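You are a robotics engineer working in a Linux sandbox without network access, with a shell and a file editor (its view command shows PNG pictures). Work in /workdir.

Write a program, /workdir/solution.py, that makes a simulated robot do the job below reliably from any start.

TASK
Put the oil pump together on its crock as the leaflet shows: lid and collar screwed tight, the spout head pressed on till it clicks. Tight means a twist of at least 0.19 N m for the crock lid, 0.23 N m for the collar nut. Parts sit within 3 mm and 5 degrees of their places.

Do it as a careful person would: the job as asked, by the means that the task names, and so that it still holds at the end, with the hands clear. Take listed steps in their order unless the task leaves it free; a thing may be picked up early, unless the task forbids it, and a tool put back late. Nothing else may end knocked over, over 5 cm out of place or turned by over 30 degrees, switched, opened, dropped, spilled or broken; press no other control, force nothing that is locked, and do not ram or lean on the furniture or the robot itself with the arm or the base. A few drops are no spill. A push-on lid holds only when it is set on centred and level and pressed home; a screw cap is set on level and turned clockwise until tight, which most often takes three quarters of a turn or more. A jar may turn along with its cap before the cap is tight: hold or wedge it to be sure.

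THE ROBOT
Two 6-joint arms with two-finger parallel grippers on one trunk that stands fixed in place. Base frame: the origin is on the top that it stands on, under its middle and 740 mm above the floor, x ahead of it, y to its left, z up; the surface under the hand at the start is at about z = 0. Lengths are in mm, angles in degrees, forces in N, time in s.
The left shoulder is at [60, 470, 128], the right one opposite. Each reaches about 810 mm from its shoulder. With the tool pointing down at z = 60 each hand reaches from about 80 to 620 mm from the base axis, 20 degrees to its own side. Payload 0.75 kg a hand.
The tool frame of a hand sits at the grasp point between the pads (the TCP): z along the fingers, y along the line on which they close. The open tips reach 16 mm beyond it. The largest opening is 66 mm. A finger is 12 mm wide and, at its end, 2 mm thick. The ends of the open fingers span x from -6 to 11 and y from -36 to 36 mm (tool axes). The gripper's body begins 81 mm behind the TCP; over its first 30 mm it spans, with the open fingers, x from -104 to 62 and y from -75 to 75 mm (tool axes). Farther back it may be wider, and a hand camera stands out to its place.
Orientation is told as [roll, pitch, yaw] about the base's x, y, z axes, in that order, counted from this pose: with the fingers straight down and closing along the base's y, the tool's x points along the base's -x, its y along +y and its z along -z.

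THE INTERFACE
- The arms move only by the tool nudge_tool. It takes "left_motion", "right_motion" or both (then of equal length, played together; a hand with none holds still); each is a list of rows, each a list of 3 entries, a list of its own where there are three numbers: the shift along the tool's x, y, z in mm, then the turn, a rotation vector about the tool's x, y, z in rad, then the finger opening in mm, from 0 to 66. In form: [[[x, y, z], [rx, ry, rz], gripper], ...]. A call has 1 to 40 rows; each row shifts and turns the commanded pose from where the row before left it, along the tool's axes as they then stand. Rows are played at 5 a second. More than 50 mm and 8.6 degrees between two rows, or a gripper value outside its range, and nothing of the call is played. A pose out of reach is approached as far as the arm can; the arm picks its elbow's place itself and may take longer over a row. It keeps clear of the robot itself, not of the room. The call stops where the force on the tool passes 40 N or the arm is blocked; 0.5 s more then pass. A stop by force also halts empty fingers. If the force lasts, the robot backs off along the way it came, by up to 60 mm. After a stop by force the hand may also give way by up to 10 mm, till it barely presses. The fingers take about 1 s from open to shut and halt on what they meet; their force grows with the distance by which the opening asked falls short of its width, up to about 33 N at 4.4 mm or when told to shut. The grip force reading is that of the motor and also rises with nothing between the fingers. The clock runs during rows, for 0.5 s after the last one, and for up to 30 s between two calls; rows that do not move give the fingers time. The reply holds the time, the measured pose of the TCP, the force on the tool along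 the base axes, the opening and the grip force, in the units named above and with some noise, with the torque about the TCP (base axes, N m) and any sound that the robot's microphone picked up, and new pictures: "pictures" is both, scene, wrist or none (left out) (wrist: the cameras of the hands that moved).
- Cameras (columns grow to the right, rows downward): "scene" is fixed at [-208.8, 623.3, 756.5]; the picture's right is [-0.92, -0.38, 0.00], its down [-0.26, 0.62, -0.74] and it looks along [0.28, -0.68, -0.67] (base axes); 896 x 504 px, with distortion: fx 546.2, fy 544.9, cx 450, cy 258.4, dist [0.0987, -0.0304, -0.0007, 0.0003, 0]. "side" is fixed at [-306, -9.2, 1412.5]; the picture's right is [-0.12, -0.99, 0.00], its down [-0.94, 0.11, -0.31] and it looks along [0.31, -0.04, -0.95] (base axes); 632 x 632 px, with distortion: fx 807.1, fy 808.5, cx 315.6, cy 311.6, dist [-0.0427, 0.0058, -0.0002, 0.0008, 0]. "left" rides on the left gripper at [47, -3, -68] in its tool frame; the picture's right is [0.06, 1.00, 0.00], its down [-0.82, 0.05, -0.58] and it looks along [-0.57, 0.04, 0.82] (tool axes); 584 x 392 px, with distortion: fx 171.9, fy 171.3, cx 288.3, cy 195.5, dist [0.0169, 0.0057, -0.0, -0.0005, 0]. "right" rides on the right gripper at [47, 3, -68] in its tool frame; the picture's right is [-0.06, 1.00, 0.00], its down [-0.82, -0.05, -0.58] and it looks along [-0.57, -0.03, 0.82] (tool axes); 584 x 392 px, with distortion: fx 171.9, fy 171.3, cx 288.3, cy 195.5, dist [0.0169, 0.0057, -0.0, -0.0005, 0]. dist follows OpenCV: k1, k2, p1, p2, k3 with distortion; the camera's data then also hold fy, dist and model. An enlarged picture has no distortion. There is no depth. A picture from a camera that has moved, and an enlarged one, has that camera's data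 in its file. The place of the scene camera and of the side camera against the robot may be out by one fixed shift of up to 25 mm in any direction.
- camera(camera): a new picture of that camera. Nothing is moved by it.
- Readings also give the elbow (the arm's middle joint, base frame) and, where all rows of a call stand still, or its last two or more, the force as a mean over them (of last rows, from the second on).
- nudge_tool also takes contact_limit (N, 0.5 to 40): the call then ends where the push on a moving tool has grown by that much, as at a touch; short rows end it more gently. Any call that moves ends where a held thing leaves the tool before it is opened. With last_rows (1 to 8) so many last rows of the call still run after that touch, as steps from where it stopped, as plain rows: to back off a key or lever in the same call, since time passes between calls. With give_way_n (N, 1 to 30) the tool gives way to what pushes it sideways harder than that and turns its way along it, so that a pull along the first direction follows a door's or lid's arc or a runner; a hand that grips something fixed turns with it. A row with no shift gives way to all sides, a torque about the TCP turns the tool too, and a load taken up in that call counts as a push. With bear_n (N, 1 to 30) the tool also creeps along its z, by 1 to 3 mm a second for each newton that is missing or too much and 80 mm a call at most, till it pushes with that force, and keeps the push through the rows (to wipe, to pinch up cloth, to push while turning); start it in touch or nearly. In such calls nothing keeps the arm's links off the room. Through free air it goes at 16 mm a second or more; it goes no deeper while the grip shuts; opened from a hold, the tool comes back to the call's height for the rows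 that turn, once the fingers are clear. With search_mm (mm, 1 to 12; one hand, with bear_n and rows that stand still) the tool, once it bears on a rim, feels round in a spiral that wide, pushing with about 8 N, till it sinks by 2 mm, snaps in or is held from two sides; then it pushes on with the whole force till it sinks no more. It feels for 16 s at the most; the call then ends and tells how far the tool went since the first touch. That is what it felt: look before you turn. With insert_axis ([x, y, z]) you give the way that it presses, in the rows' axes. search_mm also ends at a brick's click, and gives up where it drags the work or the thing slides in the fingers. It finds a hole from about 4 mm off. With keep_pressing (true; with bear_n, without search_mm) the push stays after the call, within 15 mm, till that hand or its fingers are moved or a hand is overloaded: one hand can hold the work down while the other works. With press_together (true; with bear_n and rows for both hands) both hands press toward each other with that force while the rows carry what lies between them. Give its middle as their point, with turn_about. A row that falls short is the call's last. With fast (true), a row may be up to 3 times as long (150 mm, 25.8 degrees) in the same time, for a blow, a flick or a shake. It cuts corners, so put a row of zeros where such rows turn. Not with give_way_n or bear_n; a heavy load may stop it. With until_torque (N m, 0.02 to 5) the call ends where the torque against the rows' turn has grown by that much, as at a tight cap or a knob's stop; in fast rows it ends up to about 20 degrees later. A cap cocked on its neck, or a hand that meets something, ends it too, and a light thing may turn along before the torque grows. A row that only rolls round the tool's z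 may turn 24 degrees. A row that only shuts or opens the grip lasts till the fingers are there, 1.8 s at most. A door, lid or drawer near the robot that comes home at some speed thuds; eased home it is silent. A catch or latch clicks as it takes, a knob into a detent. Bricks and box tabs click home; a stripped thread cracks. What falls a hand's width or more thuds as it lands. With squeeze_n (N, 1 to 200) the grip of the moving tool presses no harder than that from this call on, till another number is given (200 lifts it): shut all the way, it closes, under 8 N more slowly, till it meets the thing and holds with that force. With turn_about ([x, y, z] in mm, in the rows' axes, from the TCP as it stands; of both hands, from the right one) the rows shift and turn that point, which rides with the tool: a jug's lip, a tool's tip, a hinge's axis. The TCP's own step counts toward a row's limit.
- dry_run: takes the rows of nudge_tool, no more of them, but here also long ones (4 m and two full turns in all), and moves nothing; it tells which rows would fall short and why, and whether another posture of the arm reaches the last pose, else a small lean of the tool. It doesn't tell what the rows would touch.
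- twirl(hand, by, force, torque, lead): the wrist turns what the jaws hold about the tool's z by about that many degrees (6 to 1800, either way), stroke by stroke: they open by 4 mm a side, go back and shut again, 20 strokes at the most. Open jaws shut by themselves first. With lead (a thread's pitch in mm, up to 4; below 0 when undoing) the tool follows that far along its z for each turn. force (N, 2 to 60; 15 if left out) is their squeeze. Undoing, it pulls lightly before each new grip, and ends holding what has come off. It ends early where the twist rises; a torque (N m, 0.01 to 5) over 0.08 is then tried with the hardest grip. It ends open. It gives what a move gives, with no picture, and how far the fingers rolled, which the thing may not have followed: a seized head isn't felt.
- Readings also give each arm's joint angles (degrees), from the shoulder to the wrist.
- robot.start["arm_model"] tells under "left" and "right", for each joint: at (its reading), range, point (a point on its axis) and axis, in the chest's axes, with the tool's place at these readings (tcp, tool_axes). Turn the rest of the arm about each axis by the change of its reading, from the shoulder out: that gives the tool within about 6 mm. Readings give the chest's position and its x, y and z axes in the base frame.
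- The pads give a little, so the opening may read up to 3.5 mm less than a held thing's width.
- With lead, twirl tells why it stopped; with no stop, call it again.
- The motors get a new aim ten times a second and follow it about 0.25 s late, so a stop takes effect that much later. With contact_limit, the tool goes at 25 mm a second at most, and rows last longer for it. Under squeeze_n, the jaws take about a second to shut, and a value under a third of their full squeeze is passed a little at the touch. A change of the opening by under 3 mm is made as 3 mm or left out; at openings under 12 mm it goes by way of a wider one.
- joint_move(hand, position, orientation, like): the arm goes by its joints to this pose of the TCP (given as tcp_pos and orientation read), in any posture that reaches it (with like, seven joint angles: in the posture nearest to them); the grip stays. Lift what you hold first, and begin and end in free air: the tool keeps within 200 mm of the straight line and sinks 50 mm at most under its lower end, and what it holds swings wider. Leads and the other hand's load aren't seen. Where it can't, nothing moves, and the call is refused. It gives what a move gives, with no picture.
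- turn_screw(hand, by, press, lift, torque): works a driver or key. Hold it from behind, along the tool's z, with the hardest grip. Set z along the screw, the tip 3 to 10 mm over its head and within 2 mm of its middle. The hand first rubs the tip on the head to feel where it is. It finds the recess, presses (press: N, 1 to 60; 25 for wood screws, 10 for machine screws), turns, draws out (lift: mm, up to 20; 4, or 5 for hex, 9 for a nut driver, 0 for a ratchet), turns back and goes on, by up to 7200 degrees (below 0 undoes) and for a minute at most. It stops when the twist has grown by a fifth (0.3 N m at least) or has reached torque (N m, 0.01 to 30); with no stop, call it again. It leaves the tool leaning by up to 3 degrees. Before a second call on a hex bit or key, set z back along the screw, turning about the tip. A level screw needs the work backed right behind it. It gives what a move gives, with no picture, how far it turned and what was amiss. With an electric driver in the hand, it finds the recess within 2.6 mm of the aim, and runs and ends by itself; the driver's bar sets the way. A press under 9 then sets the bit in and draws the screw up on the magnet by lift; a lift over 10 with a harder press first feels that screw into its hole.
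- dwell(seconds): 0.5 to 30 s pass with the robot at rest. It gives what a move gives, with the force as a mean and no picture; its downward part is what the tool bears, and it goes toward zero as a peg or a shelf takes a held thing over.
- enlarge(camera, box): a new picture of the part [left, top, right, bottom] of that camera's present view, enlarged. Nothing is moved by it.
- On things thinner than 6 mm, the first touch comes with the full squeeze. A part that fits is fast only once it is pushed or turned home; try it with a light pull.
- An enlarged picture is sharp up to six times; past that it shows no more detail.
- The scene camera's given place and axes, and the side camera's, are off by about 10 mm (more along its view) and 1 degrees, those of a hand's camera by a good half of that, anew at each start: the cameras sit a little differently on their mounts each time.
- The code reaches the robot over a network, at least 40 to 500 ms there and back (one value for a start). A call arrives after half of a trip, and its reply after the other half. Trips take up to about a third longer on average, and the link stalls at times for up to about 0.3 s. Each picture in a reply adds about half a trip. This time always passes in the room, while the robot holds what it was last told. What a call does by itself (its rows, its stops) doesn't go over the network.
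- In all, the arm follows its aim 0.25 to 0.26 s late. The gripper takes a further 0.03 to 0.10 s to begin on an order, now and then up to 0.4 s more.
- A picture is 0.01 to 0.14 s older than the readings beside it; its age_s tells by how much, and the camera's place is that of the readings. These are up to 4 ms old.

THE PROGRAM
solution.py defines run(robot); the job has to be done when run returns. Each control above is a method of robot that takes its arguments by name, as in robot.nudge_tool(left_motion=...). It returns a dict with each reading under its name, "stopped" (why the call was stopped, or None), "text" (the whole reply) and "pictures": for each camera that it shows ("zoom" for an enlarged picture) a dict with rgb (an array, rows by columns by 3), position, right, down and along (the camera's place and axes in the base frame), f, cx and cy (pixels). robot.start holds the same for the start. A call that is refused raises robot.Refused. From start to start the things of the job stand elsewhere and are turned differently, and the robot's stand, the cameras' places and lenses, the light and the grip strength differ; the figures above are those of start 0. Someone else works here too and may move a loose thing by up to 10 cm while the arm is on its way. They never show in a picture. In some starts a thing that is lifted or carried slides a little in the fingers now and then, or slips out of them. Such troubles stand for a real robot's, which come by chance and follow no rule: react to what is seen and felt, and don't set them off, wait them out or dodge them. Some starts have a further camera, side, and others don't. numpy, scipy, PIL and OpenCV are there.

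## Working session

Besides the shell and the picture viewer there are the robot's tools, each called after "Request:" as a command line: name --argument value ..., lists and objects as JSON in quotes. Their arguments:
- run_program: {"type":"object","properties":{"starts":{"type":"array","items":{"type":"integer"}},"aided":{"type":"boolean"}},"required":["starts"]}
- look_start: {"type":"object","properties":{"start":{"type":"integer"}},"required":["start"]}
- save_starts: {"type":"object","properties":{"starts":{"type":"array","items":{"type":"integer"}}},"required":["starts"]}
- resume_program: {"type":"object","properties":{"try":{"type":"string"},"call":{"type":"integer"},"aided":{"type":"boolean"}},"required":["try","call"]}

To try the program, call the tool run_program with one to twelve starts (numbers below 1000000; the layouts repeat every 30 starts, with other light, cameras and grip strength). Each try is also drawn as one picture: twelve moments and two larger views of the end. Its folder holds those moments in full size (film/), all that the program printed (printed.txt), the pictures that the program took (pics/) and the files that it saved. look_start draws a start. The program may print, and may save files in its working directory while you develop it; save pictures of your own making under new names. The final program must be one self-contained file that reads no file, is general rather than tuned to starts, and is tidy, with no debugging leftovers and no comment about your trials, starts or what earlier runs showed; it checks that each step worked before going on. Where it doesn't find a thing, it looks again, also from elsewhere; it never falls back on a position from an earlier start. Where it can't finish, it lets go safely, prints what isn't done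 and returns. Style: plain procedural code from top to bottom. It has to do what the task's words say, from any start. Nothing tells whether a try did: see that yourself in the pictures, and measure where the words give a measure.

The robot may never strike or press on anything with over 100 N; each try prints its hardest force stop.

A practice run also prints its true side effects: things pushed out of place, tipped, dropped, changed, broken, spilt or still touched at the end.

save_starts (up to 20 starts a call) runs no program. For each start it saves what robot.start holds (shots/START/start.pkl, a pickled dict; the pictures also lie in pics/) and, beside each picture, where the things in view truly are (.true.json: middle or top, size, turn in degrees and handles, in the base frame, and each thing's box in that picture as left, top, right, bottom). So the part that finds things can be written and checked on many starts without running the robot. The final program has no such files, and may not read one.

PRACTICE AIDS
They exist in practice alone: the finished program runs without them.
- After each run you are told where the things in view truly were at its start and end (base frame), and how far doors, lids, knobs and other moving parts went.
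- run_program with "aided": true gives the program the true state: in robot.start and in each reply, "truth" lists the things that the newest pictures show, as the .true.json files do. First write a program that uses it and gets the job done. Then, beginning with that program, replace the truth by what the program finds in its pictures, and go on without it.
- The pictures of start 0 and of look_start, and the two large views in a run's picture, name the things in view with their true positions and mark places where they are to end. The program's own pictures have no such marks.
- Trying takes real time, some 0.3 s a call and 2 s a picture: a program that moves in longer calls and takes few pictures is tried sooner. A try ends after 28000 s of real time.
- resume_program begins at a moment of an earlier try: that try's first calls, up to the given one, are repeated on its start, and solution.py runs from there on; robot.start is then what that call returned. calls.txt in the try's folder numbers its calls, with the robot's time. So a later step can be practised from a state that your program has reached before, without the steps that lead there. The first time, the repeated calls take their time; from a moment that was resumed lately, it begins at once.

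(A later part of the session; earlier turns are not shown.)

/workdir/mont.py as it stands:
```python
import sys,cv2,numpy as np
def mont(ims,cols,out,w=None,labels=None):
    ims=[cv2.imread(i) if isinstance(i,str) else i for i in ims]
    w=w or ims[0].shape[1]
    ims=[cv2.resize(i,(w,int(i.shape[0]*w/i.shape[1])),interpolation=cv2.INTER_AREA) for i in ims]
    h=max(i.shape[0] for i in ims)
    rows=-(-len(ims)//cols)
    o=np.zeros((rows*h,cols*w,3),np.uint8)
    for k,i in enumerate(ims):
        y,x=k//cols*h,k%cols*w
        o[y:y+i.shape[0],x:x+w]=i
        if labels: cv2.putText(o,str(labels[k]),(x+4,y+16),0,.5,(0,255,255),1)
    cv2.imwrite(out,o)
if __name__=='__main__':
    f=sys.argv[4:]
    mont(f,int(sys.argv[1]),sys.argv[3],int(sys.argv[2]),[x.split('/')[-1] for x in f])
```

Request:
run_program --starts '[320,322,323,326,327,330,331,332,333,334,335,336]' --aided true

```text
start 320: the program ran to its end; ended at 1651 s after 986 calls; force stops 0; side effects: none; picture: runs/050_start320/film.png
truly, at the start (base frame, mm): pump barrel middle [-21.0, -265.0, 15.0], turned -93.0 degrees; valve ball middle [285.0, -184.0, 17.0], turned -101.0 degrees; pump spring middle [89.0, -166.0, 34.0], turned -134.0 degrees; piston rod middle [120.0, -282.0, 56.0], turned -94.0 degrees; crock lid middle [235.0, 153.0, 31.0], turned 94.0 degrees; collar nut middle [93.0, 196.0, 19.0], turned -171.0 degrees; spout head middle [219.0, 342.0, 15.0], turned 125.0 degrees; oil pump leaflet middle [434.0, 31.0, 133.0], turned -96.0 degrees; stoneware crock middle [187.0, -20.0, 54.0], turned -90.0 degrees; green drying board middle [173.0, -245.0, 15.0], turned -94.0 degrees; blue drying board middle [167.0, 220.0, 4.0], turned -90.0 degrees
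truly, at the end (base frame, mm): pump barrel middle [189.0, -24.0, 88.0], turned -68.0 degrees; valve ball middle [189.0, -24.0, 40.0], turned 174.0 degrees; pump spring middle [189.0, -23.0, 78.0], turned -158.0 degrees; piston rod middle [189.0, -24.0, 152.0], turned -127.0 degrees; crock lid middle [189.0, -24.0, 117.0], turned 16.0 degrees; collar nut middle [189.0, -24.0, 142.0], turned -81.0 degrees; spout head middle [159.0, -24.0, 201.0], turned -91.0 degrees; green drying board middle [183.0, -244.0, 15.0], turned -93.0 degrees; blue drying board middle [167.0, 220.0, 4.0], turned -90.0 degrees; stoneware crock middle [189.0, -24.0, 54.0], turned -94.0 degrees; napkin middle [362.0, -571.0, 16.0], its own corners [[402.0, -603.0, 1.0], [350.0, -662.0, 16.0], [258.0, -541.0, 1.0], [460.0, -445.0, 1.0]], 34% lying open; oil pump leaflet middle [434.0, 31.0, 133.0], turned -96.0 degrees
Mishap: the barrel slipped out of the fingers.
Mishap: the rod slipped out of the fingers.
Mishap: the crock is not where it was.
Mishap: the crock is not where it was.
Mishap: the crock is not where it was.
Mishap: the crock is not where it was.
Mishap: the crock is not where it was.
The pump is put together.

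start 322: the program ran to its end; ended at 1316 s after 820 calls; force stops 0; side effects: none; picture: runs/050_start322/film.png
truly, at the start (base frame, mm): pump barrel middle [184.0, -259.0, 68.0], turned 135.0 degrees; valve ball middle [38.0, -165.0, 9.0], turned -150.0 degrees; pump spring middle [312.0, -177.0, 15.0], turned -92.0 degrees; piston rod middle [117.0, -290.0, 56.0], turned -90.0 degrees; crock lid middle [224.0, 219.0, 31.0], turned -89.0 degrees; collar nut middle [139.0, 99.0, 16.0], turned -92.0 degrees; spout head middle [85.0, 313.0, 25.0], turned -112.0 degrees; oil pump leaflet middle [433.0, -38.0, 133.0], turned -89.0 degrees; stoneware crock middle [187.0, -20.0, 54.0], turned -90.0 degrees; blue drying board middle [164.0, 218.0, 4.0], turned -89.0 degrees; green drying board middle [167.0, -250.0, 15.0], turned -90.0 degrees
truly, at the end (base frame, mm): pump barrel middle [189.0, -22.0, 88.0], turned 48.0 degrees; valve ball middle [189.0, -22.0, 40.0], turned 131.0 degrees; pump spring middle [189.0, -23.0, 78.0], turned 56.0 degrees; piston rod middle [189.0, -23.0, 152.0], turned -43.0 degrees; crock lid middle [189.0, -22.0, 117.0], turned -41.0 degrees; collar nut middle [189.0, -22.0, 142.0], turned 80.0 degrees; spout head middle [159.0, -22.0, 201.0], turned -92.0 degrees; green drying board middle [165.0, -255.0, 15.0], turned -91.0 degrees; blue drying board middle [164.0, 218.0, 4.0], turned -89.0 degrees; stoneware crock middle [189.0, -22.0, 54.0], turned -92.0 degrees; napkin middle [362.0, -571.0, 16.0], its own corners [[403.0, -603.0, 1.0], [351.0, -662.0, 16.0], [258.0, -541.0, 1.0], [460.0, -445.0, 1.0]], 34% lying open; oil pump leaflet middle [433.0, -38.0, 133.0], turned -89.0 degrees
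The spring caught on its way in; aiming again.
The spring caught on its way in; aiming again.
The spring caught on its way in; aiming again.
The spring caught on its way in; aiming again.
The spring caught on its way in; aiming again.
The spring caught on its way in; aiming again.
Mishap: the spring does not go in.
The pump is put together.

start 323: the program ran to its end; ended at 973 s after 652 calls; force stops 0; side effects: none; picture: runs/050_start323/film.png
truly, at the start (base frame, mm): pump barrel middle [188.0, -373.0, 60.0], turned 174.0 degrees; valve ball middle [38.0, -204.0, 9.0], turned -114.0 degrees; pump spring middle [268.0, -193.0, 34.0], turned -98.0 degrees; piston rod middle [117.0, -290.0, 56.0], turned -90.0 degrees; crock lid middle [180.0, 184.0, 31.0], turned 165.0 degrees; collar nut middle [116.0, 87.0, 16.0], turned -171.0 degrees; spout head middle [42.0, 286.0, 25.0], turned 21.0 degrees; oil pump leaflet middle [444.0, -100.0, 133.0], turned -90.0 degrees; stoneware crock middle [187.0, -20.0, 54.0], turned -90.0 degrees; green drying board middle [167.0, -250.0, 15.0], turned -90.0 degrees; blue drying board middle [138.0, 199.0, 4.0], turned -100.0 degrees; napkin middle [362.0, -571.0, 16.0], its own corners [[402.0, -603.0, 1.0], [350.0, -662.0, 16.0], [258.0, -541.0, 1.0], [460.0, -445.0, 1.0]], 34% lying open
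truly, at the end (base frame, mm): pump barrel middle [187.0, -22.0, 88.0], turned -98.0 degrees; valve ball middle [187.0, -22.0, 40.0], turned -43.0 degrees; pump spring middle [188.0, -23.0, 78.0], turned -70.0 degrees; piston rod middle [188.0, -22.0, 152.0], turned -31.0 degrees; crock lid middle [187.0, -22.0, 117.0], turned 76.0 degrees; collar nut middle [187.0, -22.0, 142.0], turned 22.0 degrees; spout head middle [158.0, -22.0, 201.0], turned -90.0 degrees; green drying board middle [167.0, -251.0, 15.0], turned -90.0 degrees; blue drying board middle [138.0, 199.0, 4.0], turned -100.0 degrees; oil pump leaflet middle [444.0, -100.0, 133.0], turned -90.0 degrees; stoneware crock middle [187.0, -22.0, 54.0], turned -91.0 degrees; napkin middle [362.0, -571.0, 16.0], its own corners [[402.0, -603.0, 1.0], [350.0, -662.0, 16.0], [258.0, -541.0, 1.0], [460.0, -445.0, 1.0]], 34% lying open
Mishap: the barrel slipped out of the fingers.
Mishap: the barrel slipped out of the fingers.
The pump is put together.

start 326: the program ran to its end; ended at 1020 s after 672 calls; force stops 0; side effects: none; picture: runs/050_start326/film.png
truly, at the start (base frame, mm): pump barrel middle [240.0, -252.0, 68.0], turned 33.0 degrees; valve ball middle [52.0, -201.0, 17.0], turned 117.0 degrees; pump spring middle [153.0, -122.0, 11.0], turned -180.0 degrees; piston rod middle [117.0, -290.0, 56.0], turned -90.0 degrees; crock lid middle [224.0, 131.0, 31.0], turned -50.0 degrees; collar nut middle [103.0, 184.0, 19.0], turned -52.0 degrees; spout head middle [78.0, 347.0, 15.0], turned 134.0 degrees; napkin middle [362.0, -571.0, 16.0], its own corners [[402.0, -603.0, 1.0], [350.0, -662.0, 16.0], [258.0, -541.0, 1.0], [460.0, -445.0, 1.0]], 34% lying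 open; oil pump leaflet middle [441.0, 18.0, 133.0], turned -87.0 degrees; blue drying board middle [153.0, 220.0, 4.0], turned -91.0 degrees; stoneware crock middle [187.0, -20.0, 54.0], turned -90.0 degrees; green drying board middle [167.0, -250.0, 15.0], turned -90.0 degrees
truly, at the end (base frame, mm): pump barrel middle [192.0, -25.0, 88.0], turned 149.0 degrees; valve ball middle [192.0, -25.0, 40.0], turned 83.0 degrees; pump spring middle [192.0, -24.0, 78.0], turned 163.0 degrees; piston rod middle [192.0, -24.0, 152.0], turned -38.0 degrees; crock lid middle [192.0, -24.0, 117.0], turned 12.0 degrees; collar nut middle [192.0, -24.0, 142.0], turned -98.0 degrees; spout head middle [162.0, -23.0, 201.0], turned -92.0 degrees; green drying board middle [167.0, -251.0, 15.0], turned -90.0 degrees; blue drying board middle [153.0, 219.0, 4.0], turned -91.0 degrees; stoneware crock middle [192.0, -24.0, 54.0], turned -96.0 degrees; napkin middle [362.0, -571.0, 16.0], its own corners [[402.0, -603.0, 1.0], [350.0, -662.0, 16.0], [258.0, -541.0, 1.0], [460.0, -445.0, 1.0]], 34% lying open; oil pump leaflet middle [441.0, 18.0, 133.0], turned -87.0 degrees
Mishap: the spout has moved.
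The pump is put together.

start 327: the program ran to its end; ended at 915 s after 607 calls; force stops 0; side effects: none; picture: runs/050_start327/film.png
truly, at the start (base frame, mm): pump barrel middle [67.0, -238.0, 68.0], turned 55.0 degrees; valve ball middle [62.0, -176.0, 17.0], turned -176.0 degrees; pump spring middle [315.0, -155.0, 11.0], turned 97.0 degrees; piston rod middle [126.0, -292.0, 56.0], turned -86.0 degrees; crock lid middle [227.0, 220.0, 31.0], turned -90.0 degrees; collar nut middle [193.0, 92.0, 11.0], turned -127.0 degrees; spout head middle [43.0, 305.0, 25.0], turned -75.0 degrees; oil pump leaflet middle [444.0, -35.0, 133.0], turned -92.0 degrees; stoneware crock middle [187.0, -20.0, 54.0], turned -90.0 degrees; blue drying board middle [167.0, 220.0, 4.0], turned -90.0 degrees; green drying board middle [174.0, -249.0, 15.0], turned -86.0 degrees
truly, at the end (base frame, mm): pump barrel middle [193.0, -24.0, 88.0], turned 141.0 degrees; valve ball middle [193.0, -24.0, 40.0], turned 160.0 degrees; pump spring middle [192.0, -25.0, 78.0], turned 17.0 degrees; piston rod middle [193.0, -24.0, 152.0], turned -21.0 degrees; crock lid middle [192.0, -24.0, 117.0], turned 173.0 degrees; collar nut middle [192.0, -24.0, 142.0], turned 168.0 degrees; spout head middle [163.0, -23.0, 202.0], turned -91.0 degrees; green drying board middle [170.0, -248.0, 15.0], turned -86.0 degrees; blue drying board middle [167.0, 220.0, 4.0], turned -90.0 degrees; stoneware crock middle [192.0, -24.0, 54.0], turned -98.0 degrees; napkin middle [362.0, -571.0, 16.0], its own corners [[403.0, -603.0, 1.0], [351.0, -662.0, 16.0], [258.0, -541.0, 1.0], [460.0, -445.0, 1.0]], 34% lying open; oil pump leaflet middle [444.0, -35.0, 133.0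], turned -92.0 degrees
The pump is put together.

start 330: the program ran to its end; ended at 867 s after 586 calls; force stops 0; side effects: none; picture: runs/050_start330/film.png
truly, at the start (base frame, mm): pump barrel middle [71.0, -350.0, 60.0], turned -38.0 degrees; valve ball middle [156.0, -165.0, 17.0], turned 26.0 degrees; pump spring middle [267.0, -188.0, 34.0], turned -82.0 degrees; piston rod middle [119.0, -278.0, 56.0], turned -95.0 degrees; crock lid middle [252.0, 157.0, 31.0], turned 111.0 degrees; collar nut middle [23.0, 155.0, 16.0], turned 78.0 degrees; spout head middle [50.0, 314.0, 25.0], turned -177.0 degrees; oil pump leaflet middle [434.0, -51.0, 133.0], turned -92.0 degrees; napkin middle [362.0, -571.0, 16.0], its own corners [[402.0, -603.0, 1.0], [350.0, -662.0, 16.0], [258.0, -541.0, 1.0], [460.0, -445.0, 1.0]], 34% lying open; stoneware crock middle [187.0, -20.0, 54.0], turned -90.0 degrees; blue drying board middle [167.0, 220.0, 4.0], turned -90.0 degrees; green drying board middle [171.0, -241.0, 15.0], turned -93.0 degrees
truly, at the end (base frame, mm): pump barrel middle [188.0, -21.0, 88.0], turned 46.0 degrees; valve ball middle [188.0, -21.0, 40.0], turned 84.0 degrees; pump spring middle [189.0, -22.0, 78.0], turned -74.0 degrees; piston rod middle [188.0, -21.0, 152.0], turned -155.0 degrees; crock lid middle [189.0, -21.0, 117.0], turned 10.0 degrees; collar nut middle [189.0, -21.0, 142.0], turned 60.0 degrees; spout head middle [158.0, -21.0, 201.0], turned -91.0 degrees; green drying board middle [170.0, -242.0, 15.0], turned -92.0 degrees; blue drying board middle [167.0, 220.0, 4.0], turned -90.0 degrees; stoneware crock middle [189.0, -21.0, 54.0], turned -92.0 degrees; napkin middle [362.0, -571.0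, 16.0], its own corners [[402.0, -603.0, 1.0], [350.0, -662.0, 16.0], [258.0, -541.0, 1.0], [460.0, -445.0, 1.0]], 34% lying open; oil pump leaflet middle [434.0, -51.0, 133.0], turned -92.0 degrees
The pump is put together.

start 331: the program ran to its end; ended at 953 s after 688 calls; force stops 0; side effects: none; picture: runs/050_start331/film.png
truly, at the start (base frame, mm): pump barrel middle [170.0, -296.0, 68.0], turned -62.0 degrees; valve ball middle [283.0, -202.0, 17.0], turned 152.0 degrees; pump spring middle [157.0, -171.0, 34.0], turned 83.0 degrees; piston rod middle [117.0, -290.0, 56.0], turned -90.0 degrees; crock lid middle [227.0, 220.0, 31.0], turned -90.0 degrees; collar nut middle [131.0, 85.0, 11.0], turned -100.0 degrees; spout head middle [6.0, 307.0, 17.0], turned -67.0 degrees; oil pump leaflet middle [435.0, -29.0, 133.0], turned -97.0 degrees; stoneware crock middle [187.0, -20.0, 54.0], turned -90.0 degrees; blue drying board middle [167.0, 220.0, 4.0], turned -90.0 degrees; green drying board middle [167.0, -250.0, 15.0], turned -90.0 degrees
truly, at the end (base frame, mm): pump barrel middle [187.0, -22.0, 88.0], turned -131.0 degrees; valve ball middle [187.0, -22.0, 40.0], turned 81.0 degrees; pump spring middle [187.0, -21.0, 78.0], turned 108.0 degrees; piston rod middle [187.0, -22.0, 152.0], turned -145.0 degrees; crock lid middle [187.0, -21.0, 117.0], turned -24.0 degrees; collar nut middle [187.0, -21.0, 142.0], turned -24.0 degrees; spout head middle [158.0, -21.0, 202.0], turned -91.0 degrees; green drying board middle [167.0, -250.0, 15.0], turned -90.0 degrees; blue drying board middle [167.0, 220.0, 4.0], turned -90.0 degrees; stoneware crock middle [187.0, -21.0, 54.0], turned -91.0 degrees; napkin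 middle [362.0, -571.0, 16.0], its own corners [[402.0, -603.0, 1.0], [350.0, -662.0, 16.0], [258.0, -541.0, 1.0], [460.0, -445.0, 1.0]], 34% lying open; oil pump leaflet middle [435.0, -29.0, 133.0], turned -97.0 degrees
Mishap: the lid slipped out of the fingers.
Mishap: the spring does not keep still in the fingers.
Mishap: the spring slipped out of the fingers.
The pump is put together.

start 332: the program ran to its end; ended at 882 s after 569 calls; force stops 0; side effects: none; picture: runs/050_start332/film.png
truly, at the start (base frame, mm): pump barrel middle [65.0, -248.0, 68.0], turned 0.0 degrees; valve ball middle [181.0, -193.0, 17.0], turned 105.0 degrees; pump spring middle [232.0, -205.0, 34.0], turned -90.0 degrees; piston rod middle [117.0, -290.0, 56.0], turned -90.0 degrees; crock lid middle [223.0, 122.0, 31.0], turned -26.0 degrees; collar nut middle [23.0, 164.0, 16.0], turned -150.0 degrees; spout head middle [249.0, 287.0, 25.0], turned 139.0 degrees; oil pump leaflet middle [436.0, -15.0, 133.0], turned -88.0 degrees; stoneware crock middle [187.0, -20.0, 54.0], turned -90.0 degrees; green drying board middle [167.0, -250.0, 15.0], turned -90.0 degrees; blue drying board middle [167.0, 220.0, 4.0], turned -90.0 degrees
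truly, at the end (base frame, mm): pump barrel middle [187.0, -22.0, 88.0], turned 75.0 degrees; valve ball middle [187.0, -22.0, 40.0], turned 137.0 degrees; pump spring middle [187.0, -22.0, 78.0], turned -92.0 degrees; piston rod middle [187.0, -22.0, 152.0], turned -26.0 degrees; crock lid middle [187.0, -21.0, 117.0], turned -111.0 degrees; collar nut middle [187.0, -21.0, 142.0], turned -157.0 degrees; spout head middle [157.0, -21.0, 202.0], turned -90.0 degrees; green drying board middle [166.0, -250.0, 15.0], turned -90.0 degrees; blue drying board middle [167.0, 220.0, 4.0], turned -90.0 degrees; stoneware crock middle [187.0, -21.0, 54.0], turned -92.0 degrees; napkin middle [362.0, -571.0, 16.0], its own corners [[402.0, -603.0, 1.0], [350.0, -662.0, 16.0], [258.0, -541.0, 1.0], [460.0, -445.0, 1.0]], 34% lying open; oil pump leaflet middle [436.0, -15.0, 133.0], turned -88.0 degrees
The pump is put together.

start 333: the program ran to its end; ended at 962 s after 592 calls; force stops 0; side effects: none; picture: runs/050_start333/film.png
truly, at the start (base frame, mm): pump barrel middle [49.0, -223.0, 68.0], turned 72.0 degrees; valve ball middle [117.0, -205.0, 17.0], turned -90.0 degrees; pump spring middle [266.0, -180.0, 34.0], turned 40.0 degrees; piston rod middle [117.0, -290.0, 56.0], turned -90.0 degrees; crock lid middle [225.0, 186.0, 31.0], turned -170.0 degrees; collar nut middle [104.0, 88.0, 11.0], turned -90.0 degrees; spout head middle [4.0, 277.0, 17.0], turned -120.0 degrees; oil pump leaflet middle [439.0, 56.0, 133.0], turned -98.0 degrees; stoneware crock middle [187.0, -20.0, 54.0], turned -90.0 degrees; blue drying board middle [167.0, 220.0, 4.0], turned -90.0 degrees; green drying board middle [167.0, -250.0, 15.0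], turned -90.0 degrees
truly, at the end (base frame, mm): pump barrel middle [187.0, -21.0, 88.0], turned 141.0 degrees; valve ball middle [187.0, -21.0, 40.0], turned 21.0 degrees; pump spring middle [187.0, -21.0, 78.0], turned 50.0 degrees; piston rod middle [187.0, -21.0, 152.0], turned -136.0 degrees; crock lid middle [188.0, -21.0, 117.0], turned 108.0 degrees; collar nut middle [188.0, -21.0, 142.0], turned 146.0 degrees; spout head middle [157.0, -20.0, 202.0], turned -91.0 degrees; green drying board middle [167.0, -251.0, 15.0], turned -90.0 degrees; blue drying board middle [167.0, 220.0, 4.0], turned -90.0 degrees; stoneware crock middle [188.0, -21.0, 54.0], turned -91.0 degrees; oil pump leaflet middle [439.0, 56.0, 133.0], turned -98.0 degrees; napkin middle [362.0, -571.0, 16.0], its own corners [[403.0, -603.0, 1.0], [351.0, -662.0, 16.0], [258.0, -541.0, 1.0], [460.0, -445.0, 1.0]], 34% lying open
The pump is put together.

start 334: the program ran to its end; ended at 1022 s after 612 calls; force stops 0; side effects: none; picture: runs/050_start334/film.png
truly, at the start (base frame, mm): pump barrel middle [221.0, -374.0, 60.0], turned -90.0 degrees; valve ball middle [156.0, -167.0, 17.0], turned 74.0 degrees; pump spring middle [13.0, -139.0, 12.0], turned -99.0 degrees; piston rod middle [105.0, -264.0, 56.0], turned -93.0 degrees; crock lid middle [242.0, 137.0, 31.0], turned 15.0 degrees; collar nut middle [112.0, 138.0, 19.0], turned 173.0 degrees; spout head middle [153.0, 302.0, 25.0], turned 80.0 degrees; oil pump leaflet middle [443.0, -4.0, 133.0], turned -95.0 degrees; stoneware crock middle [187.0, -20.0, 54.0], turned -90.0 degrees; blue drying board middle [171.0, 229.0, 4.0], turned -93.0 degrees; green drying board middle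 [157.0, -227.0, 15.0], turned -93.0 degrees
truly, at the end (base frame, mm): pump barrel middle [195.0, -23.0, 88.0], turned -153.0 degrees; valve ball middle [195.0, -23.0, 40.0], turned 25.0 degrees; pump spring middle [195.0, -24.0, 78.0], turned -2.0 degrees; piston rod middle [195.0, -23.0, 152.0], turned -164.0 degrees; crock lid middle [195.0, -23.0, 117.0], turned -91.0 degrees; collar nut middle [195.0, -23.0, 142.0], turned 89.0 degrees; spout head middle [165.0, -23.0, 202.0], turned -89.0 degrees; blue drying board middle [171.0, 229.0, 4.0], turned -93.0 degrees; green drying board middle [157.0, -227.0, 15.0], turned -93.0 degrees; napkin middle [362.0, -571.0, 16.0], its own corners [[403.0, -603.0, 1.0], [351.0, -662.0, 16.0], [258.0, -541.0, 1.0], [460.0, -445.0, 1.0]], 34% lying open; stoneware crock middle [195.0, -23.0, 54.0], turned -100.0 degrees; oil pump leaflet middle [443.0, -4.0, 133.0], turned -95.0 degrees
Mishap: the spout is no longer where it was.
The pump is put together.

start 335: the program ran to its end; ended at 924 s after 597 calls; force stops 0; side effects: none; picture: runs/050_start335/film.png
truly, at the start (base frame, mm): pump barrel middle [27.0, -328.0, 68.0], turned 167.0 degrees; valve ball middle [15.0, -154.0, 9.0], turned 102.0 degrees; pump spring middle [237.0, -151.0, 26.0], turned 72.0 degrees; piston rod middle [79.0, -298.0, 56.0], turned -92.0 degrees; crock lid middle [177.0, 220.0, 31.0], turned -90.0 degrees; collar nut middle [218.0, 107.0, 17.0], turned 53.0 degrees; spout head middle [6.0, 273.0, 25.0], turned -113.0 degrees; oil pump leaflet middle [378.0, 11.0, 133.0], turned -90.0 degrees; stoneware crock middle [137.0, -20.0, 54.0], turned -90.0 degrees; blue drying board middle [117.0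, 220.0, 4.0], turned -90.0 degrees; green drying board middle [130.0, -260.0, 15.0], turned -92.0 degrees
truly, at the end (base frame, mm): pump barrel middle [137.0, -21.0, 88.0], turned -147.0 degrees; valve ball middle [137.0, -21.0, 40.0], turned 155.0 degrees; pump spring middle [136.0, -20.0, 78.0], turned 85.0 degrees; piston rod middle [137.0, -21.0, 152.0], turned -84.0 degrees; crock lid middle [137.0, -20.0, 117.0], turned -59.0 degrees; collar nut middle [137.0, -20.0, 142.0], turned -177.0 degrees; spout head middle [107.0, -20.0, 201.0], turned -91.0 degrees; green drying board middle [129.0, -260.0, 15.0], turned -92.0 degrees; blue drying board middle [117.0, 220.0, 4.0], turned -90.0 degrees; napkin middle [312.0, -571.0, 16.0], its own corners [[352.0, -603.0, 1.0], [300.0, -662.0, 16.0], [208.0, -541.0, 1.0], [410.0, -445.0, 1.0]], 34% lying open; stoneware crock middle [137.0, -20.0, 54.0], turned -91.0 degrees; oil pump leaflet middle [378.0, 11.0, 133.0], turned -90.0 degrees
The pump is put together.

start 336: the program ran to its end; ended at 949 s after 610 calls; force stops 0; side effects: none; picture: runs/050_start336/film.png
truly, at the start (base frame, mm): pump barrel middle [-23.0, -339.0, 15.0], turned -84.0 degrees; valve ball middle [136.0, -155.0, 9.0], turned -104.0 degrees; pump spring middle [63.0, -150.0, 11.0], turned 7.0 degrees; piston rod middle [115.0, -307.0, 56.0], turned -84.0 degrees; crock lid middle [175.0, 123.0, 30.0], turned 108.0 degrees; collar nut middle [82.0, 238.0, 19.0], turned -81.0 degrees; spout head middle [228.0, 364.0, 17.0], turned 72.0 degrees; oil pump leaflet middle [436.0, -57.0, 133.0], turned -89.0 degrees; stoneware crock middle [187.0, -20.0, 54.0], turned -90.0 degrees; blue drying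 board middle [125.0, 227.0, 4.0], turned -86.0 degrees; green drying board middle [160.0, -262.0, 15.0], turned -84.0 degrees
truly, at the end (base frame, mm): pump barrel middle [188.0, -20.0, 88.0], turned -140.0 degrees; valve ball middle [188.0, -20.0, 40.0], turned 107.0 degrees; pump spring middle [188.0, -20.0, 78.0], turned -111.0 degrees; piston rod middle [188.0, -20.0, 152.0], turned -34.0 degrees; crock lid middle [187.0, -20.0, 117.0], turned 41.0 degrees; collar nut middle [187.0, -20.0, 142.0], turned -120.0 degrees; spout head middle [158.0, -20.0, 202.0], turned -91.0 degrees; green drying board middle [160.0, -262.0, 15.0], turned -84.0 degrees; blue drying board middle [125.0, 227.0, 4.0], turned -86.0 degrees; stoneware crock middle [187.0, -20.0, 54.0], turned -91.0 degrees; oil pump leaflet middle [436.0, -57.0, 133.0], turned -89.0 degrees; napkin middle [362.0, -571.0, 16.0], its own corners [[402.0, -603.0, 1.0], [350.0, -662.0, 16.0], [258.0, -541.0, 1.0], [460.0, -445.0, 1.0]], 34% lying open
The pump is put together.
```

```bash
cd /workdir && grep -n "=====\|EXC\| plan \|fit crock\|truth crock" runs/050_start320/trace.txt | sed -n '/===== rod/,/===== collar/p' | cut -c1-190 | head -90
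```

```text
343:[373] ===== rod
389:[376] plan rod right price 6.9 straight depth 8 lean 0 tilt 0 82 36 [ 74.1 -24.  139.9  -2.3  62.7   3.7] 3.2s
442:[394]   EXC Mishap('the rod slipped out of the fingers')
444:[394]   truth crock [189.0, -22.0, 54.0] yaw -93.0 tilt 0 [0.0, 108.0] {}
448:[396] ===== rod
477:[418] plan rod right price 46.2 straight depth 13 lean 84 tilt 33 44 24 [124.5  -0.  142.5 -20.3  66.4  96.8] 4.0s
478:[419] plan rod left NONE
521:[440]   fit crock+lid+barrel [-0.  -0.  -0.   2.1  0.8  4.5] 0.35 at [190.2 -18.3  34.6]
524:[440]   fit crock+lid+barrel [ 0.   0.   0.  -1.9  2.4 -7.8] 0.35 at [182.2 -16.7  22.3]
526:[440]   EXC Mishap('the crock is not where it was')
528:[440]   truth crock [189.0, -22.0, 54.0] yaw -93.0 tilt 0 [0.0, 108.0] {}
547:[465] ===== rod
548:[467]   fit crock+lid+barrel [ 0.   0.   0.  -0.4 -0.   1.3] 0.65 at [187.7 -19.1  30.3]
573:[470] plan rod right price 29.2 straight depth 13 lean 96 tilt 3 82 24 [ 63.9  -9.1 143.3  -2.8  47.   -5.7] 3.5s
606:[492]   fit crock+lid+barrel [ 0.  -0.  -0.  -1.8  1.3 -0.4] 0.46 at [186.  -17.8  29.9]
609:[492]   fit crock+lid+barrel [ 0.  -0.  -0.   2.3  1.3 -0.3] 0.47 at [186.  -17.8  30. ]
611:[492]   EXC Mishap('the crock is not where it was')
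613:[492]   truth crock [189.0, -22.0, 54.0] yaw -93.0 tilt 0 [0.0, 108.0] {}
632:[516] ===== rod
633:[518]   fit crock+lid+barrel [0.  0.  0.  0.3 0.  0.8] 0.65 at [188.  -19.1  29.8]
658:[521] plan rod right price 30.2 straight depth 13 lean 84 tilt 10 82 24 [ 62.2 -17.6 151.6   0.1  34.9  -9.4] 3.4s
691:[544]   fit crock+lid+barrel [ -0.    0.   -0.   -6.    1.4 -10.9] 0.38 at [182.  -17.7  18.9]
693:[544]   fit crock+lid+barrel [ 0.   0.  -0.  -4.6 -2.8 -7. ] 0.44 at [183.3 -17.9  22.8]
696:[544]   EXC Mishap('the crock is not where it was')
698:[544]   truth crock [189.0, -22.0, 54.0] yaw -93.0 tilt 0 [0.0, 108.0] {}
707:[568] ===== rod
708:[570]   fit crock+lid+barrel [ 0.   0.   0.  -0.1  0.2  1.1] 0.65 at [187.9 -18.9  30.1]
733:[573] plan rod right price 22.9 straight depth 13 lean 84 tilt 9 82 36 [ 53.4 -14.  148.4   8.3  38.1 -54. ] 2.9s
776:[595]   fit crock+lid+barrel [-0.   0.  -0.  -5.   0.5 -7.9] 0.39 at [182.8 -18.5  22.2]
778:[595]   fit crock+lid+barrel [ 0.  -0.   0.  -2.4 -3.8 -2. ] 0.42 at [185.4 -18.7  28.1]
781:[595]   EXC Mishap('the crock is not where it was')
783:[595]   truth crock [189.0, -22.0, 54.0] yaw -93.0 tilt 0 [0.0, 108.0] {}
802:[619] ===== rod
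803:[621]   fit crock+lid+barrel [ 0.   0.  -0.   0.1 -0.1  1. ] 0.64 at [187.9 -19.1  30. ]
828:[624] plan rod right price 27.9 straight depth 13 lean 84 tilt 10 82 36 [ 51.1 -12.1 146.7  10.3  39.7 -67.7] 3.5s
871:[649]   fit crock+lid+barrel [ 0.  -0.   0.  -2.4  0.6 -1.8] 0.44 at [185.6 -18.4  28.2]
876:[649]   EXC Mishap('the crock is not where it was')
878:[649]   truth crock [189.0, -22.0, 54.0] yaw -93.0 tilt 0 [0.0, 108.0] {}
887:[673] ===== rod
888:[675]   fit crock+lid+barrel [ 0.   0.  -0.  -0.1  0.2  1.1] 0.65 at [187.9 -18.9  30.1]
934:[678] plan rod right price 6.9 straight depth 8 lean 0 tilt 0 82 36 [ 64.8 -13.6 131.   -2.3  61.2   4.4] 3.7s
988:[699]   fit crock+lid+barrel [ 0.  -0.   0.  -0.3 -2.3  1.4] 0.67 at [187.5 -21.2  31.5]
998:[731]   fit crock+lid+barrel [ 0.   0.  -0.   0.5  1.8  0.7] 0.65 at [188.  -19.8  30.7]
999:[731]   fit crock+lid+barrel+rod [ 0.1  0.  -0.   0.5  1.8  0.6] 0.64 at [188.  -19.5 105.6]
1009:[731]   fit crock+lid+barrel [ 0.   0.  -0.  -0.   0.1  0. ] 0.66 at [188.  -19.7  30.7]
1013:[731]   truth crock [189.0, -22.0, 54.0] yaw -93.0 tilt 0 [0.0, 108.0] {}
1015:[731] ===== collar
```

```bash
cd /workdir && sed -n '/===== spring/,/===== rod/p' runs/050_start322/trace.txt | grep -v "(fit)" | cut -c1-190 | head -120
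```

```text
[284] ===== spring
[286]   coil 1.02 [ 321.9 -178.5   11.5] tilt 90 yaw 2
[286]   fit spring [ 0.   0.   0.   0.3  3.2 -0. ] 0.62 at [ 320.1 -177.    -0. ]
[286]   score spring 1 0.44 [ 319.9 -176.8   -0. ] tilt 0 sunk 1.0
[286]   score spring 1 0.44 [ 319.7 -176.7   -0. ] tilt 0 sunk 1.0
[287] plan spring right price 20.4 straight depth 11 lean 72 tilt 18 44 47 [ 58.3  11.  120.9 -23.2  41.3  71.5] 4.0s
[289]   coil 0.77 [ 328.3 -179.1   11.5] tilt 90 yaw -1
[289]   fit spring [-0.  -0.   0.  -5.2  2.3 -0.1] 0.67 at [ 310.3 -176.3   -0.1]
[289]   score spring 1 0.47 [ 311.  -176.1   -0.4] tilt 0 sunk 0.6
[289]   score spring 1 0.47 [ 311.  -176.1   -0.3] tilt 0 sunk 0.7
[291]   settle 2 [ -3.8   3.6 -22.6] -> [-0.2 -0.1  0.1  0.   0.7 -2.4]
[297]   glide True 61->30 now 32.0 lag [ 0.6 -1.1  0.7 -0.8 -0.9  1.2] lat 1.6 Fz [5, 3, 4, 4, 3, 6]
[300]   glide True 30->23 now 24.1 lag [-0.8  0.1  1. ] lat 1.3 Fz [2, 4, 4]
[302]   settle 2 [-0.8 -1.  -1. ] -> [ 0.2 -0.1 -0.   0.9 -0.5  0.5]
[303]   grip 0 -> 22.0 19.6
[307]   glide True 22->46 now 47.0 lag [ 4.6 -0.5  0.1 -0.6] lat 1.4 Fz [-4, -8, -6, -7]
[310]   settle 2 [ 3.9  3.6 20.9] -> [ 0.   0.2 -0.1 -1.   0.7  0.7]
[311]   fit spring [-0.5 -0.1 -0.   0.  -0.6 -3.8] 0.66 at [173.7 -10.4 161.4]
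[311]   fit crock+lid+barrel [-0.  -0.  -0.  -0.8  0.1  0.6] 0.75 at [195.2 -21.7  30.2]
[311]   fit barrel [-0.   0.  -0.  -0.1 -0.1  0.4] 0.68 at [195.3 -21.7  30.5]
[314]   settle 3 [-23.7  -0.2   3.9] -> [ 0.  -0.1 -0.3  0.7  0.3 -0.4]
[315]   fit spring [ 0.7  1.5 -0.  -0.  -0.9 -3.7] 0.71 at [194.6 -20.8 157.4]
[315]   fit barrel [-0.   0.   0.  -0.2  0.  -0.3] 0.74 at [195.5 -21.7  30.3]
[318]   settle 3 [-0.7  0.9  0.1] -> [ 0.1 -0.1  0.2 -0.3  0.1  1.2]
[324]   glide True 157->142 now 146.2 lag [ 2.3  1.4 -0.3 -0.8  1.6  4. ] lat 1.3 Fz [3, 3, 3, 1, 5, 6]
[326]   glide False 142->112 now 143.9 lag [ 6.2 10.2] lat 6.0 Fz [13, 0]
[330]   glide True 193->215 now 214.5 lag [5.3 5.5 1.5 0.2] lat 1.2 Fz [-2, -5, -6, -5]
[333]   settle 2 [ 0.7 -0.  22.7] -> [ 0.2 -0.1 -0.3  0.7  1.   0.8]
[334]   fit spring [ 0.8  0.4 -0.  -0.  -1.  -1.9] 0.62 at [174.1 -14.5 167.8]
[334]   fit crock+lid+barrel [ 0.   0.   0.   0.4 -0.8 -1.5] 0.68 at [195.7 -22.6  28.7]
[334]   fit barrel [-0.  -0.  -0.  -0.5  0.   1.4] 0.64 at [196.1 -22.6  30.1]
[337]   settle 3 [-23.1   0.6  10.7] -> [-0.1 -0.1 -0.7  0.  -0.1 -0.9]
[338]   fit spring [ 0.1 -4.   0.   0.  -0.7 -3.4] 0.67 at [198.8 -24.3 154.7]
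[338]   fit barrel [-0.   0.   0.   0.2  0.4 -0.6] 0.64 at [195.9 -23.   29.5]
[340]   settle 2 [ 3.4  0.1 -1.7] -> [ 0.2  0.  -0.3 -0.3  0.6  0.8]
[341]   fit spring [ 0.7 -1.7  0.  -0.  -0.8 -3.4] 0.70 at [193.9 -21.7 157.4]
[341]   fit barrel [ 0.   0.  -0.  -0.2 -0.2  0.9] 0.71 at [196.1 -22.8  30.4]
[343]   settle 2 [-2.1  0.7  0. ] -> [-0.3  0.1  0.1 -0.6  0.3 -1.5]
[344]   fit spring [-0.5 -1.  -0.  -0.  -1.1 -3.3] 0.68 at [194.4 -23.7 156.3]
[344]   fit barrel [ 0.   0.  -0.  -0.1  0.2 -0.5] 0.69 at [196.2 -23.   29.9]
[346]   settle 2 [-1.2 -0.8 -0.9] -> [-0.  -0.2  0.4  0.2  0.4 -0.3]
[352]   glide True 157->142 now 145.9 lag [-1.5  1.2  1.8  1.2  1.5  4. ] lat 1.2 Fz [-1, 0, 3, 2, 4, 7]
[354]   glide False 142->112 now 144.9 lag [ 7.3 11.6] lat 2.2 Fz [13, 1]
[358]   glide True 193->213 now 214.2 lag [ 4.8  6.5  1.9 -0.9] lat 0.5 Fz [-2, -5, -7, -6]
[361]   settle 2 [ 3.   0.3 12.6] -> [ 0.2  0.1 -0.4 -0.5 -0.  -0.3]
[362]   fit spring [-0.4 -1.6 -0.  -0.  -0.2 -3.5] 0.66 at [175.1 -10.6 163.3]
[362]   fit crock+lid+barrel [ 0.   0.   0.  -0.6  0.5 -2. ] 0.65 at [195.  -22.1  26.7]
[362]   fit barrel [ 0.   0.  -0.  -1.   0.1  2.3] 0.55 at [196.  -22.2  29. ]
[365]   settle 3 [-23.7   0.1   7.2] -> [-0.1 -0.2 -0.2 -0.2 -0.2 -0.8]
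[366]   fit spring [-0.6  0.1  0.  -0.  -1.3 -3.8] 0.67 at [193.7 -22.8 154.1]
[366]   fit barrel [ 0.   0.   0.  -0.   0.   0.2] 0.60 at [196.1 -22.3  29.2]
[367]   settle 1 [-1.6 -1.4 -1.3] -> [-0.4  0.8 -0.2  0.4 -0.6 -3. ]
[368]   fit spring [ 0.1  0.7 -0.   0.  -0.6 -3.8] 0.68 at [195.9 -22.2 153.2]
[368]   fit barrel [ 0.   0.   0.  -0.3  0.3  0.8] 0.66 at [196.3 -22.6  30. ]
[373]   settle 5 [-0.5  0.9 -3.7] -> [-0.1 -0.2 -0.1  0.4 -0.6 -0.9]
[379]   glide True 157->142 now 145.3 lag [-0.8  0.8  1.7  0.9  0.9  3.3] lat 1.3 Fz [0, 1, 3, 3, 2, 7]
[381]   glide False 142->112 now 144.6 lag [ 6.7 11.1] lat 2.9 Fz [12, 2]
[385]   glide True 194->214 now 214.0 lag [5.  6.7 0.2 0.2] lat 0.9 Fz [-2, -6, -6, -6]
[388]   settle 2 [ 1.2  1.4 14.2] -> [ 0.2 -0.3 -0.6 -0.4  0.3  0. ]
[389]   fit spring [-0.6 -3.5 -0.  -0.  -0.5 -3.6] 0.62 at [176.2 -12.5 161.9]
[389]   fit crock+lid+barrel [ 0.   0.   0.  -0.1  0.  -0.5] 0.65 at [195.  -22.1  26.2]
[389]   fit barrel [-0.  -0.  -0.  -1.1 -0.1  3.3] 0.60 at [196.1 -22.   29.5]
[393]   settle 4 [-21.6  -1.1   5.5] -> [-0.1  0.3 -0.8 -0.7 -0.4 -0.8]
[394]   fit spring [-1.1 -1.1 -0.  -0.  -1.  -3.6] 0.65 at [193.  -22.3 155.6]
[394]   fit barrel [-0.   0.   0.  -0.3  0.2  0.4] 0.65 at [196.3 -22.2  29.9]
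[396]   settle 2 [-2.9 -1.3 -1.2] -> [ 0.1  0.2  0.  -0.4  0.5 -1. ]
[397]   fit spring [-0.1 -3.1 -0.  -0.  -0.4 -3.6] 0.66 at [197.7 -21.6 155.8]
[397]   fit barrel [-0.  -0.   0.   0.   0.1  0.3] 0.67 at [196.3 -22.3  30.3]
[399]   settle 2 [ 1.2  2.  -1.3] -> [ 0.2 -0.  -0.  -0.5  0.8  2.2]
[400]   fit spring [-0.3 -3.3 -0.  -0.  -0.5 -3.4] 0.65 at [195.8 -21.8 159.9]
[400]   fit barrel [ 0.   0.   0.  -0.2  0.   0.4] 0.70 at [196.5 -22.4  30.6]
[401]   settle 1 [-0.5  0.5  2. ] -> [ 0.1 -0.  -0.   0.1 -0.3 -0.3]
[407]   glide True 158->143 now 145.1 lag [-0.1  0.6 -0.8 -0.4  1.5  2.5] lat 1.8 Fz [2, 3, 2, 2, 3, 3]
[409]   glide False 143->112 now 145.2 lag [ 6.6 11.2] lat 2.2 Fz [9, -1]
[413]   glide True 193->214 now 213.2 lag [3.8 4.  0.6 0.5] lat 1.3 Fz [-4, -6, -7, -6]
[416]   settle 2 [ 0.1  1.4 15.7] -> [ 0.1 -0.1 -0.2  0.2  0.3 -1.2]
[417]   fit spring [-0.5 -4.  -0.  -0.  -0.3 -3.4] 0.63 at [175.1 -10.5 160.2]
[417]   fit crock+lid+barrel [ 0.  -0.   0.   0.2  0.2  2.2] 0.67 at [195.2 -21.8  28.4]
[417]   fit barrel [-0.   0.  -0.  -1.   0.3  2. ] 0.62 at [196.2 -22.2  30.4]
[423]   settle 6 [-23.9  -0.2   2.5] -> [ 0.2 -0.1 -0.2  0.8  0.5  0.5]
[424]   fit spring [-0.4 -3.1 -0.  -0.  -1.2 -3.6] 0.63 at [195.5 -22.8 158. ]
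[424]   fit barrel [-0.   0.   0.   0.1  0.4 -0.1] 0.67 at [196.  -22.6  30.3]
[424]   settle 0 [0.1 0.1 0.4] -> [ 0.3  0.7 -0.2  0.1  0.1  0.4]
[430]   glide True 157->142 now 145.4 lag [-1.6 -0.6 -1.8 -0.3  1.8  3. ] lat 1.7 Fz [1, 0, 1, 1, 1, 4]
[432]   glide False 142->112 now 145.0 lag [ 7.6 12.6] lat 2.4 Fz [9, 0]
[436]   glide True 193->214 now 213.6 lag [4.9 2.4 0.7 0. ] lat 1.3 Fz [-4, -6, -6, -6]
[438]   settle 1 [ 0.8  2.5 13. ] -> [ 0.  -0.2 -0.1  0.5 -1.6  3. ]
[439]   fit spring [-0.9 -4.8 -0.   0.  -0.7 -3.6] 0.65 at [174.8 -12.9 166.5]
[439]   fit crock+lid+barrel [ 0.   0.   0.  -0.1 -0.3 -0.6] 0.67 at [195.  -22.1  27.8]
[439]   fit barrel [-0.   0.  -0.  -0.9  0.3  1.8] 0.62 at [196.  -22.5  29.6]
[444]   settle 5 [-22.7  -1.7   9.8] -> [-0.1  0.1 -0.5  0.1  0.  -0.5]
[445]   fit spring [-1.6 -2.  -0.  -0.  -1.  -3.9] 0.66 at [193.2 -22.5 155.9]
[445]   fit barrel [-0.  -0.   0.  -0.3  0.2  1. ] 0.62 at [196.3 -22.7  30.7]
[447]   settle 2 [-2.4 -0.9 -1.7] -> [ 0.1 -0.1  0.2  0.1  0.9  0.9]
[448]   fit spring [-0.9  0.1  0.  -0.  -1.4 -3.7] 0.69 at [195.1 -21.2 159.1]
[448]   fit barrel [-0.  -0.   0.   0.  -0.1  0.2] 0.65 at [196.3 -22.6  30.9]
[449]   settle 1 [-1.5  1.1  0.9] -> [ 0.2  0.2  0.3 -0.7 -0.1 -1.1]
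[450]   fit spring [-1.6 -2.  -0.   0.  -1.2 -3.9] 0.67 at [196.9 -23.8 156.7]
[450]   fit barrel [-0.   0.   0.  -0.2 -0.1  0.4] 0.61 at [196.5 -22.5  31.3]
[452]   settle 2 [ 0.8 -0.7 -1.8] -> [ 0.4 -0.3  0.1  0.1  0.5  2.3]
[453]   fit spring [-0.8 -4.  -0.   0.  -0.8 -3.8] 0.62 at [198.1 -22.3 160.7]
[453]   fit barrel [-0.  -0.  -0.   0.3  0.1 -0.8] 0.66 at [196.3 -22.6  30.5]
[457]   settle 4 [1.7 1.8 3.3] -> [-0.2 -0.  -0.1  0.2 -0.3 -1.2]
[463]   glide True 157->142 now 145.0 lag [ 1.   3.2  1.5 -0.1  0.1  2.5] lat 1.2 Fz [-2, 3, 3, 3, 3, 5]
[465]   glide False 142->112 now 144.2 lag [ 6.  10.3] lat 3.3 Fz [9, 0]
[469]   glide True 192->214 now 214.1 lag [ 4.4  4.7  0.8 -0.4] lat 1.1 Fz [-3, -6, -6, -6]
[469]   EXC Mishap('the spring does not go in')
[469]   truth spring [195.0, -25.0, 196.0] yaw -107.0 tilt 160 [167.0, 226.0] {}
[469]   truth crock [188.0, -21.0, 54.0] yaw -91.0 tilt 0 [0.0, 108.0] {}
[474]   glide True 214->244 now 242.7 lag [ 0.2 -0.3 -0.7 -0.4  1.4] lat 0.5 Fz [-6, -6, -5, -7, -6]
[476]   fit spring [ 0.7 -3.   0.  -0.  -2.  -3.7] 0.61 at [ 175.2 -199.    71. ]
[478]   settle 2 [21.9 -4.3 -0.3] -> [ 0.1  0.1  0.3  0.5  1.5 -1.7]
[483]   glide True 49->25 now 26.1 lag [ 0.3 -0.3  0.6 -1.1  0.6] lat 1.3 Fz [5, 2, 4, 4, 4]
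[488]   glide True 25->15 now 16.6 lag [-0.9  0.2  1.4  1.9  1.1] lat 2.8 Fz [3, 4, 4, 12, 13]
[489]   grip 47 -> 46.7 0.0
[494]   glide True 28->58 now 56.7 lag [ 3.9  1.1 -0.6  0.9  0.9] lat 3.7 Fz [-7, -7, -7, -7, -6]
[494] KEPT w_spring_494
[494] ===== spring
[496]   coil 1.04 [ 189.7 -222.5   19.5] tilt 90 yaw -50
[496]   fit spring [ 0.   0.   0.  -1.1 -0.5 -0. ] 0.65 at [ 187.1 -225.     8. ]
```

```bash
cd /workdir && cat pics.py; python pics.py 3 050_start320 440 492 544 595 649 699; sed -n '600,612p;686,697p' runs/050_start320/trace.txt | cut -c1-170
```

```text
import sys,cv2
from mont import mont
ims=[]; run=None
for a in sys.argv[2:]:
    if '_' in a: run=a; continue
    ims.append(cv2.resize(cv2.imread('runs/%s/s/%04d.jpg'%(run,int(a))),(584,392)))
c=int(sys.argv[1]); mont(ims,c,'v/a.png',min(584,1760//c))
[483]   glide True 37->29 now 28.2 lag [ 0.8  0.1 -0.7] lat 0.6 Fz [5, 6, 5]
[483]   settle 0 [ 0.4 -0.2  0.7] -> [ 0.  -0.   0.1  0.4 -0.2  0.7]
[484]   grip 0 -> 10.8 25.4
[488]   glide True 28->52 now 51.8 lag [ 2.  -0.1 -0.3 -0.2] lat 1.7 Fz [-7, -9, -7, -8]
[491]   settle 2 [-0.  -1.5 20. ] -> [-0.   0.2 -0.4  0.8  0.1 -0.3]
[492]   fit rod [-0.  -1.6  0.1  1.   0.   0.3] 0.63 at [173.4  -1.6 164.9]
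[492]   fit crock+lid+barrel [ 0.  -0.  -0.  -1.8  1.3 -0.4] 0.46 at [186.  -17.8  29.9]
[492]   (fit) barrel [ 0.  -0.  -0.   1.8 -1.8  2.5] 0.34
[492]   (fit) barrel [ 0.  -0.  -0.  -1.8 -2.7 -0.5] 0.46
[492]   fit crock+lid+barrel [ 0.  -0.  -0.   2.3  1.3 -0.3] 0.47 at [186.  -17.8  30. ]
[492]   (fit) barrel [-0.  -0.   0.   1.  -1.9 -0.1] 0.33
[492]   EXC Mishap('the crock is not where it was')
[492]   truth rod [175.0, -3.0, 209.0] yaw -174.0 tilt 3 [161.0, 257.0] {}
[535]   settle 0 [ 0.1  0.2 -0.9] -> [ 0.   0.1  0.1  0.1  0.2 -0.9]
[536]   grip 0 -> 10.8 25.1
[540]   glide True 29->53 now 52.7 lag [ 0.4  0.6  0.6 -0. ] lat 1.4 Fz [-9, -7, -8, -8]
[543]   settle 2 [-0.4 -2.4 17.9] -> [-0.3 -0.1 -0.1  0.6  0.2 -0.4]
[544]   fit rod [ 0.   0.3 -0.1 -0.5 -0.  -0.9] 0.60 at [169.7  -3.7 163.5]
[544]   fit crock+lid+barrel [ -0.    0.   -0.   -6.    1.4 -10.9] 0.38 at [182.  -17.7  18.9]
[544]   (fit) barrel [ 0.  -0.   0.  -6.4  1.2 -4.7] 0.37
[544]   fit crock+lid+barrel [ 0.   0.  -0.  -4.6 -2.8 -7. ] 0.44 at [183.3 -17.9  22.8]
[544]   (fit) barrel [ -0.    0.   -0.   -2.4   1.2 -12. ] 0.39
[544]   (fit) barrel [ -0.    0.   -0.   -6.5   5.3 -12.1] 0.38
[544]   EXC Mishap('the crock is not where it was')
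[544]   truth rod [173.0, -7.0, 209.0] yaw -164.0 tilt 0 [161.0, 256.0] {}
```

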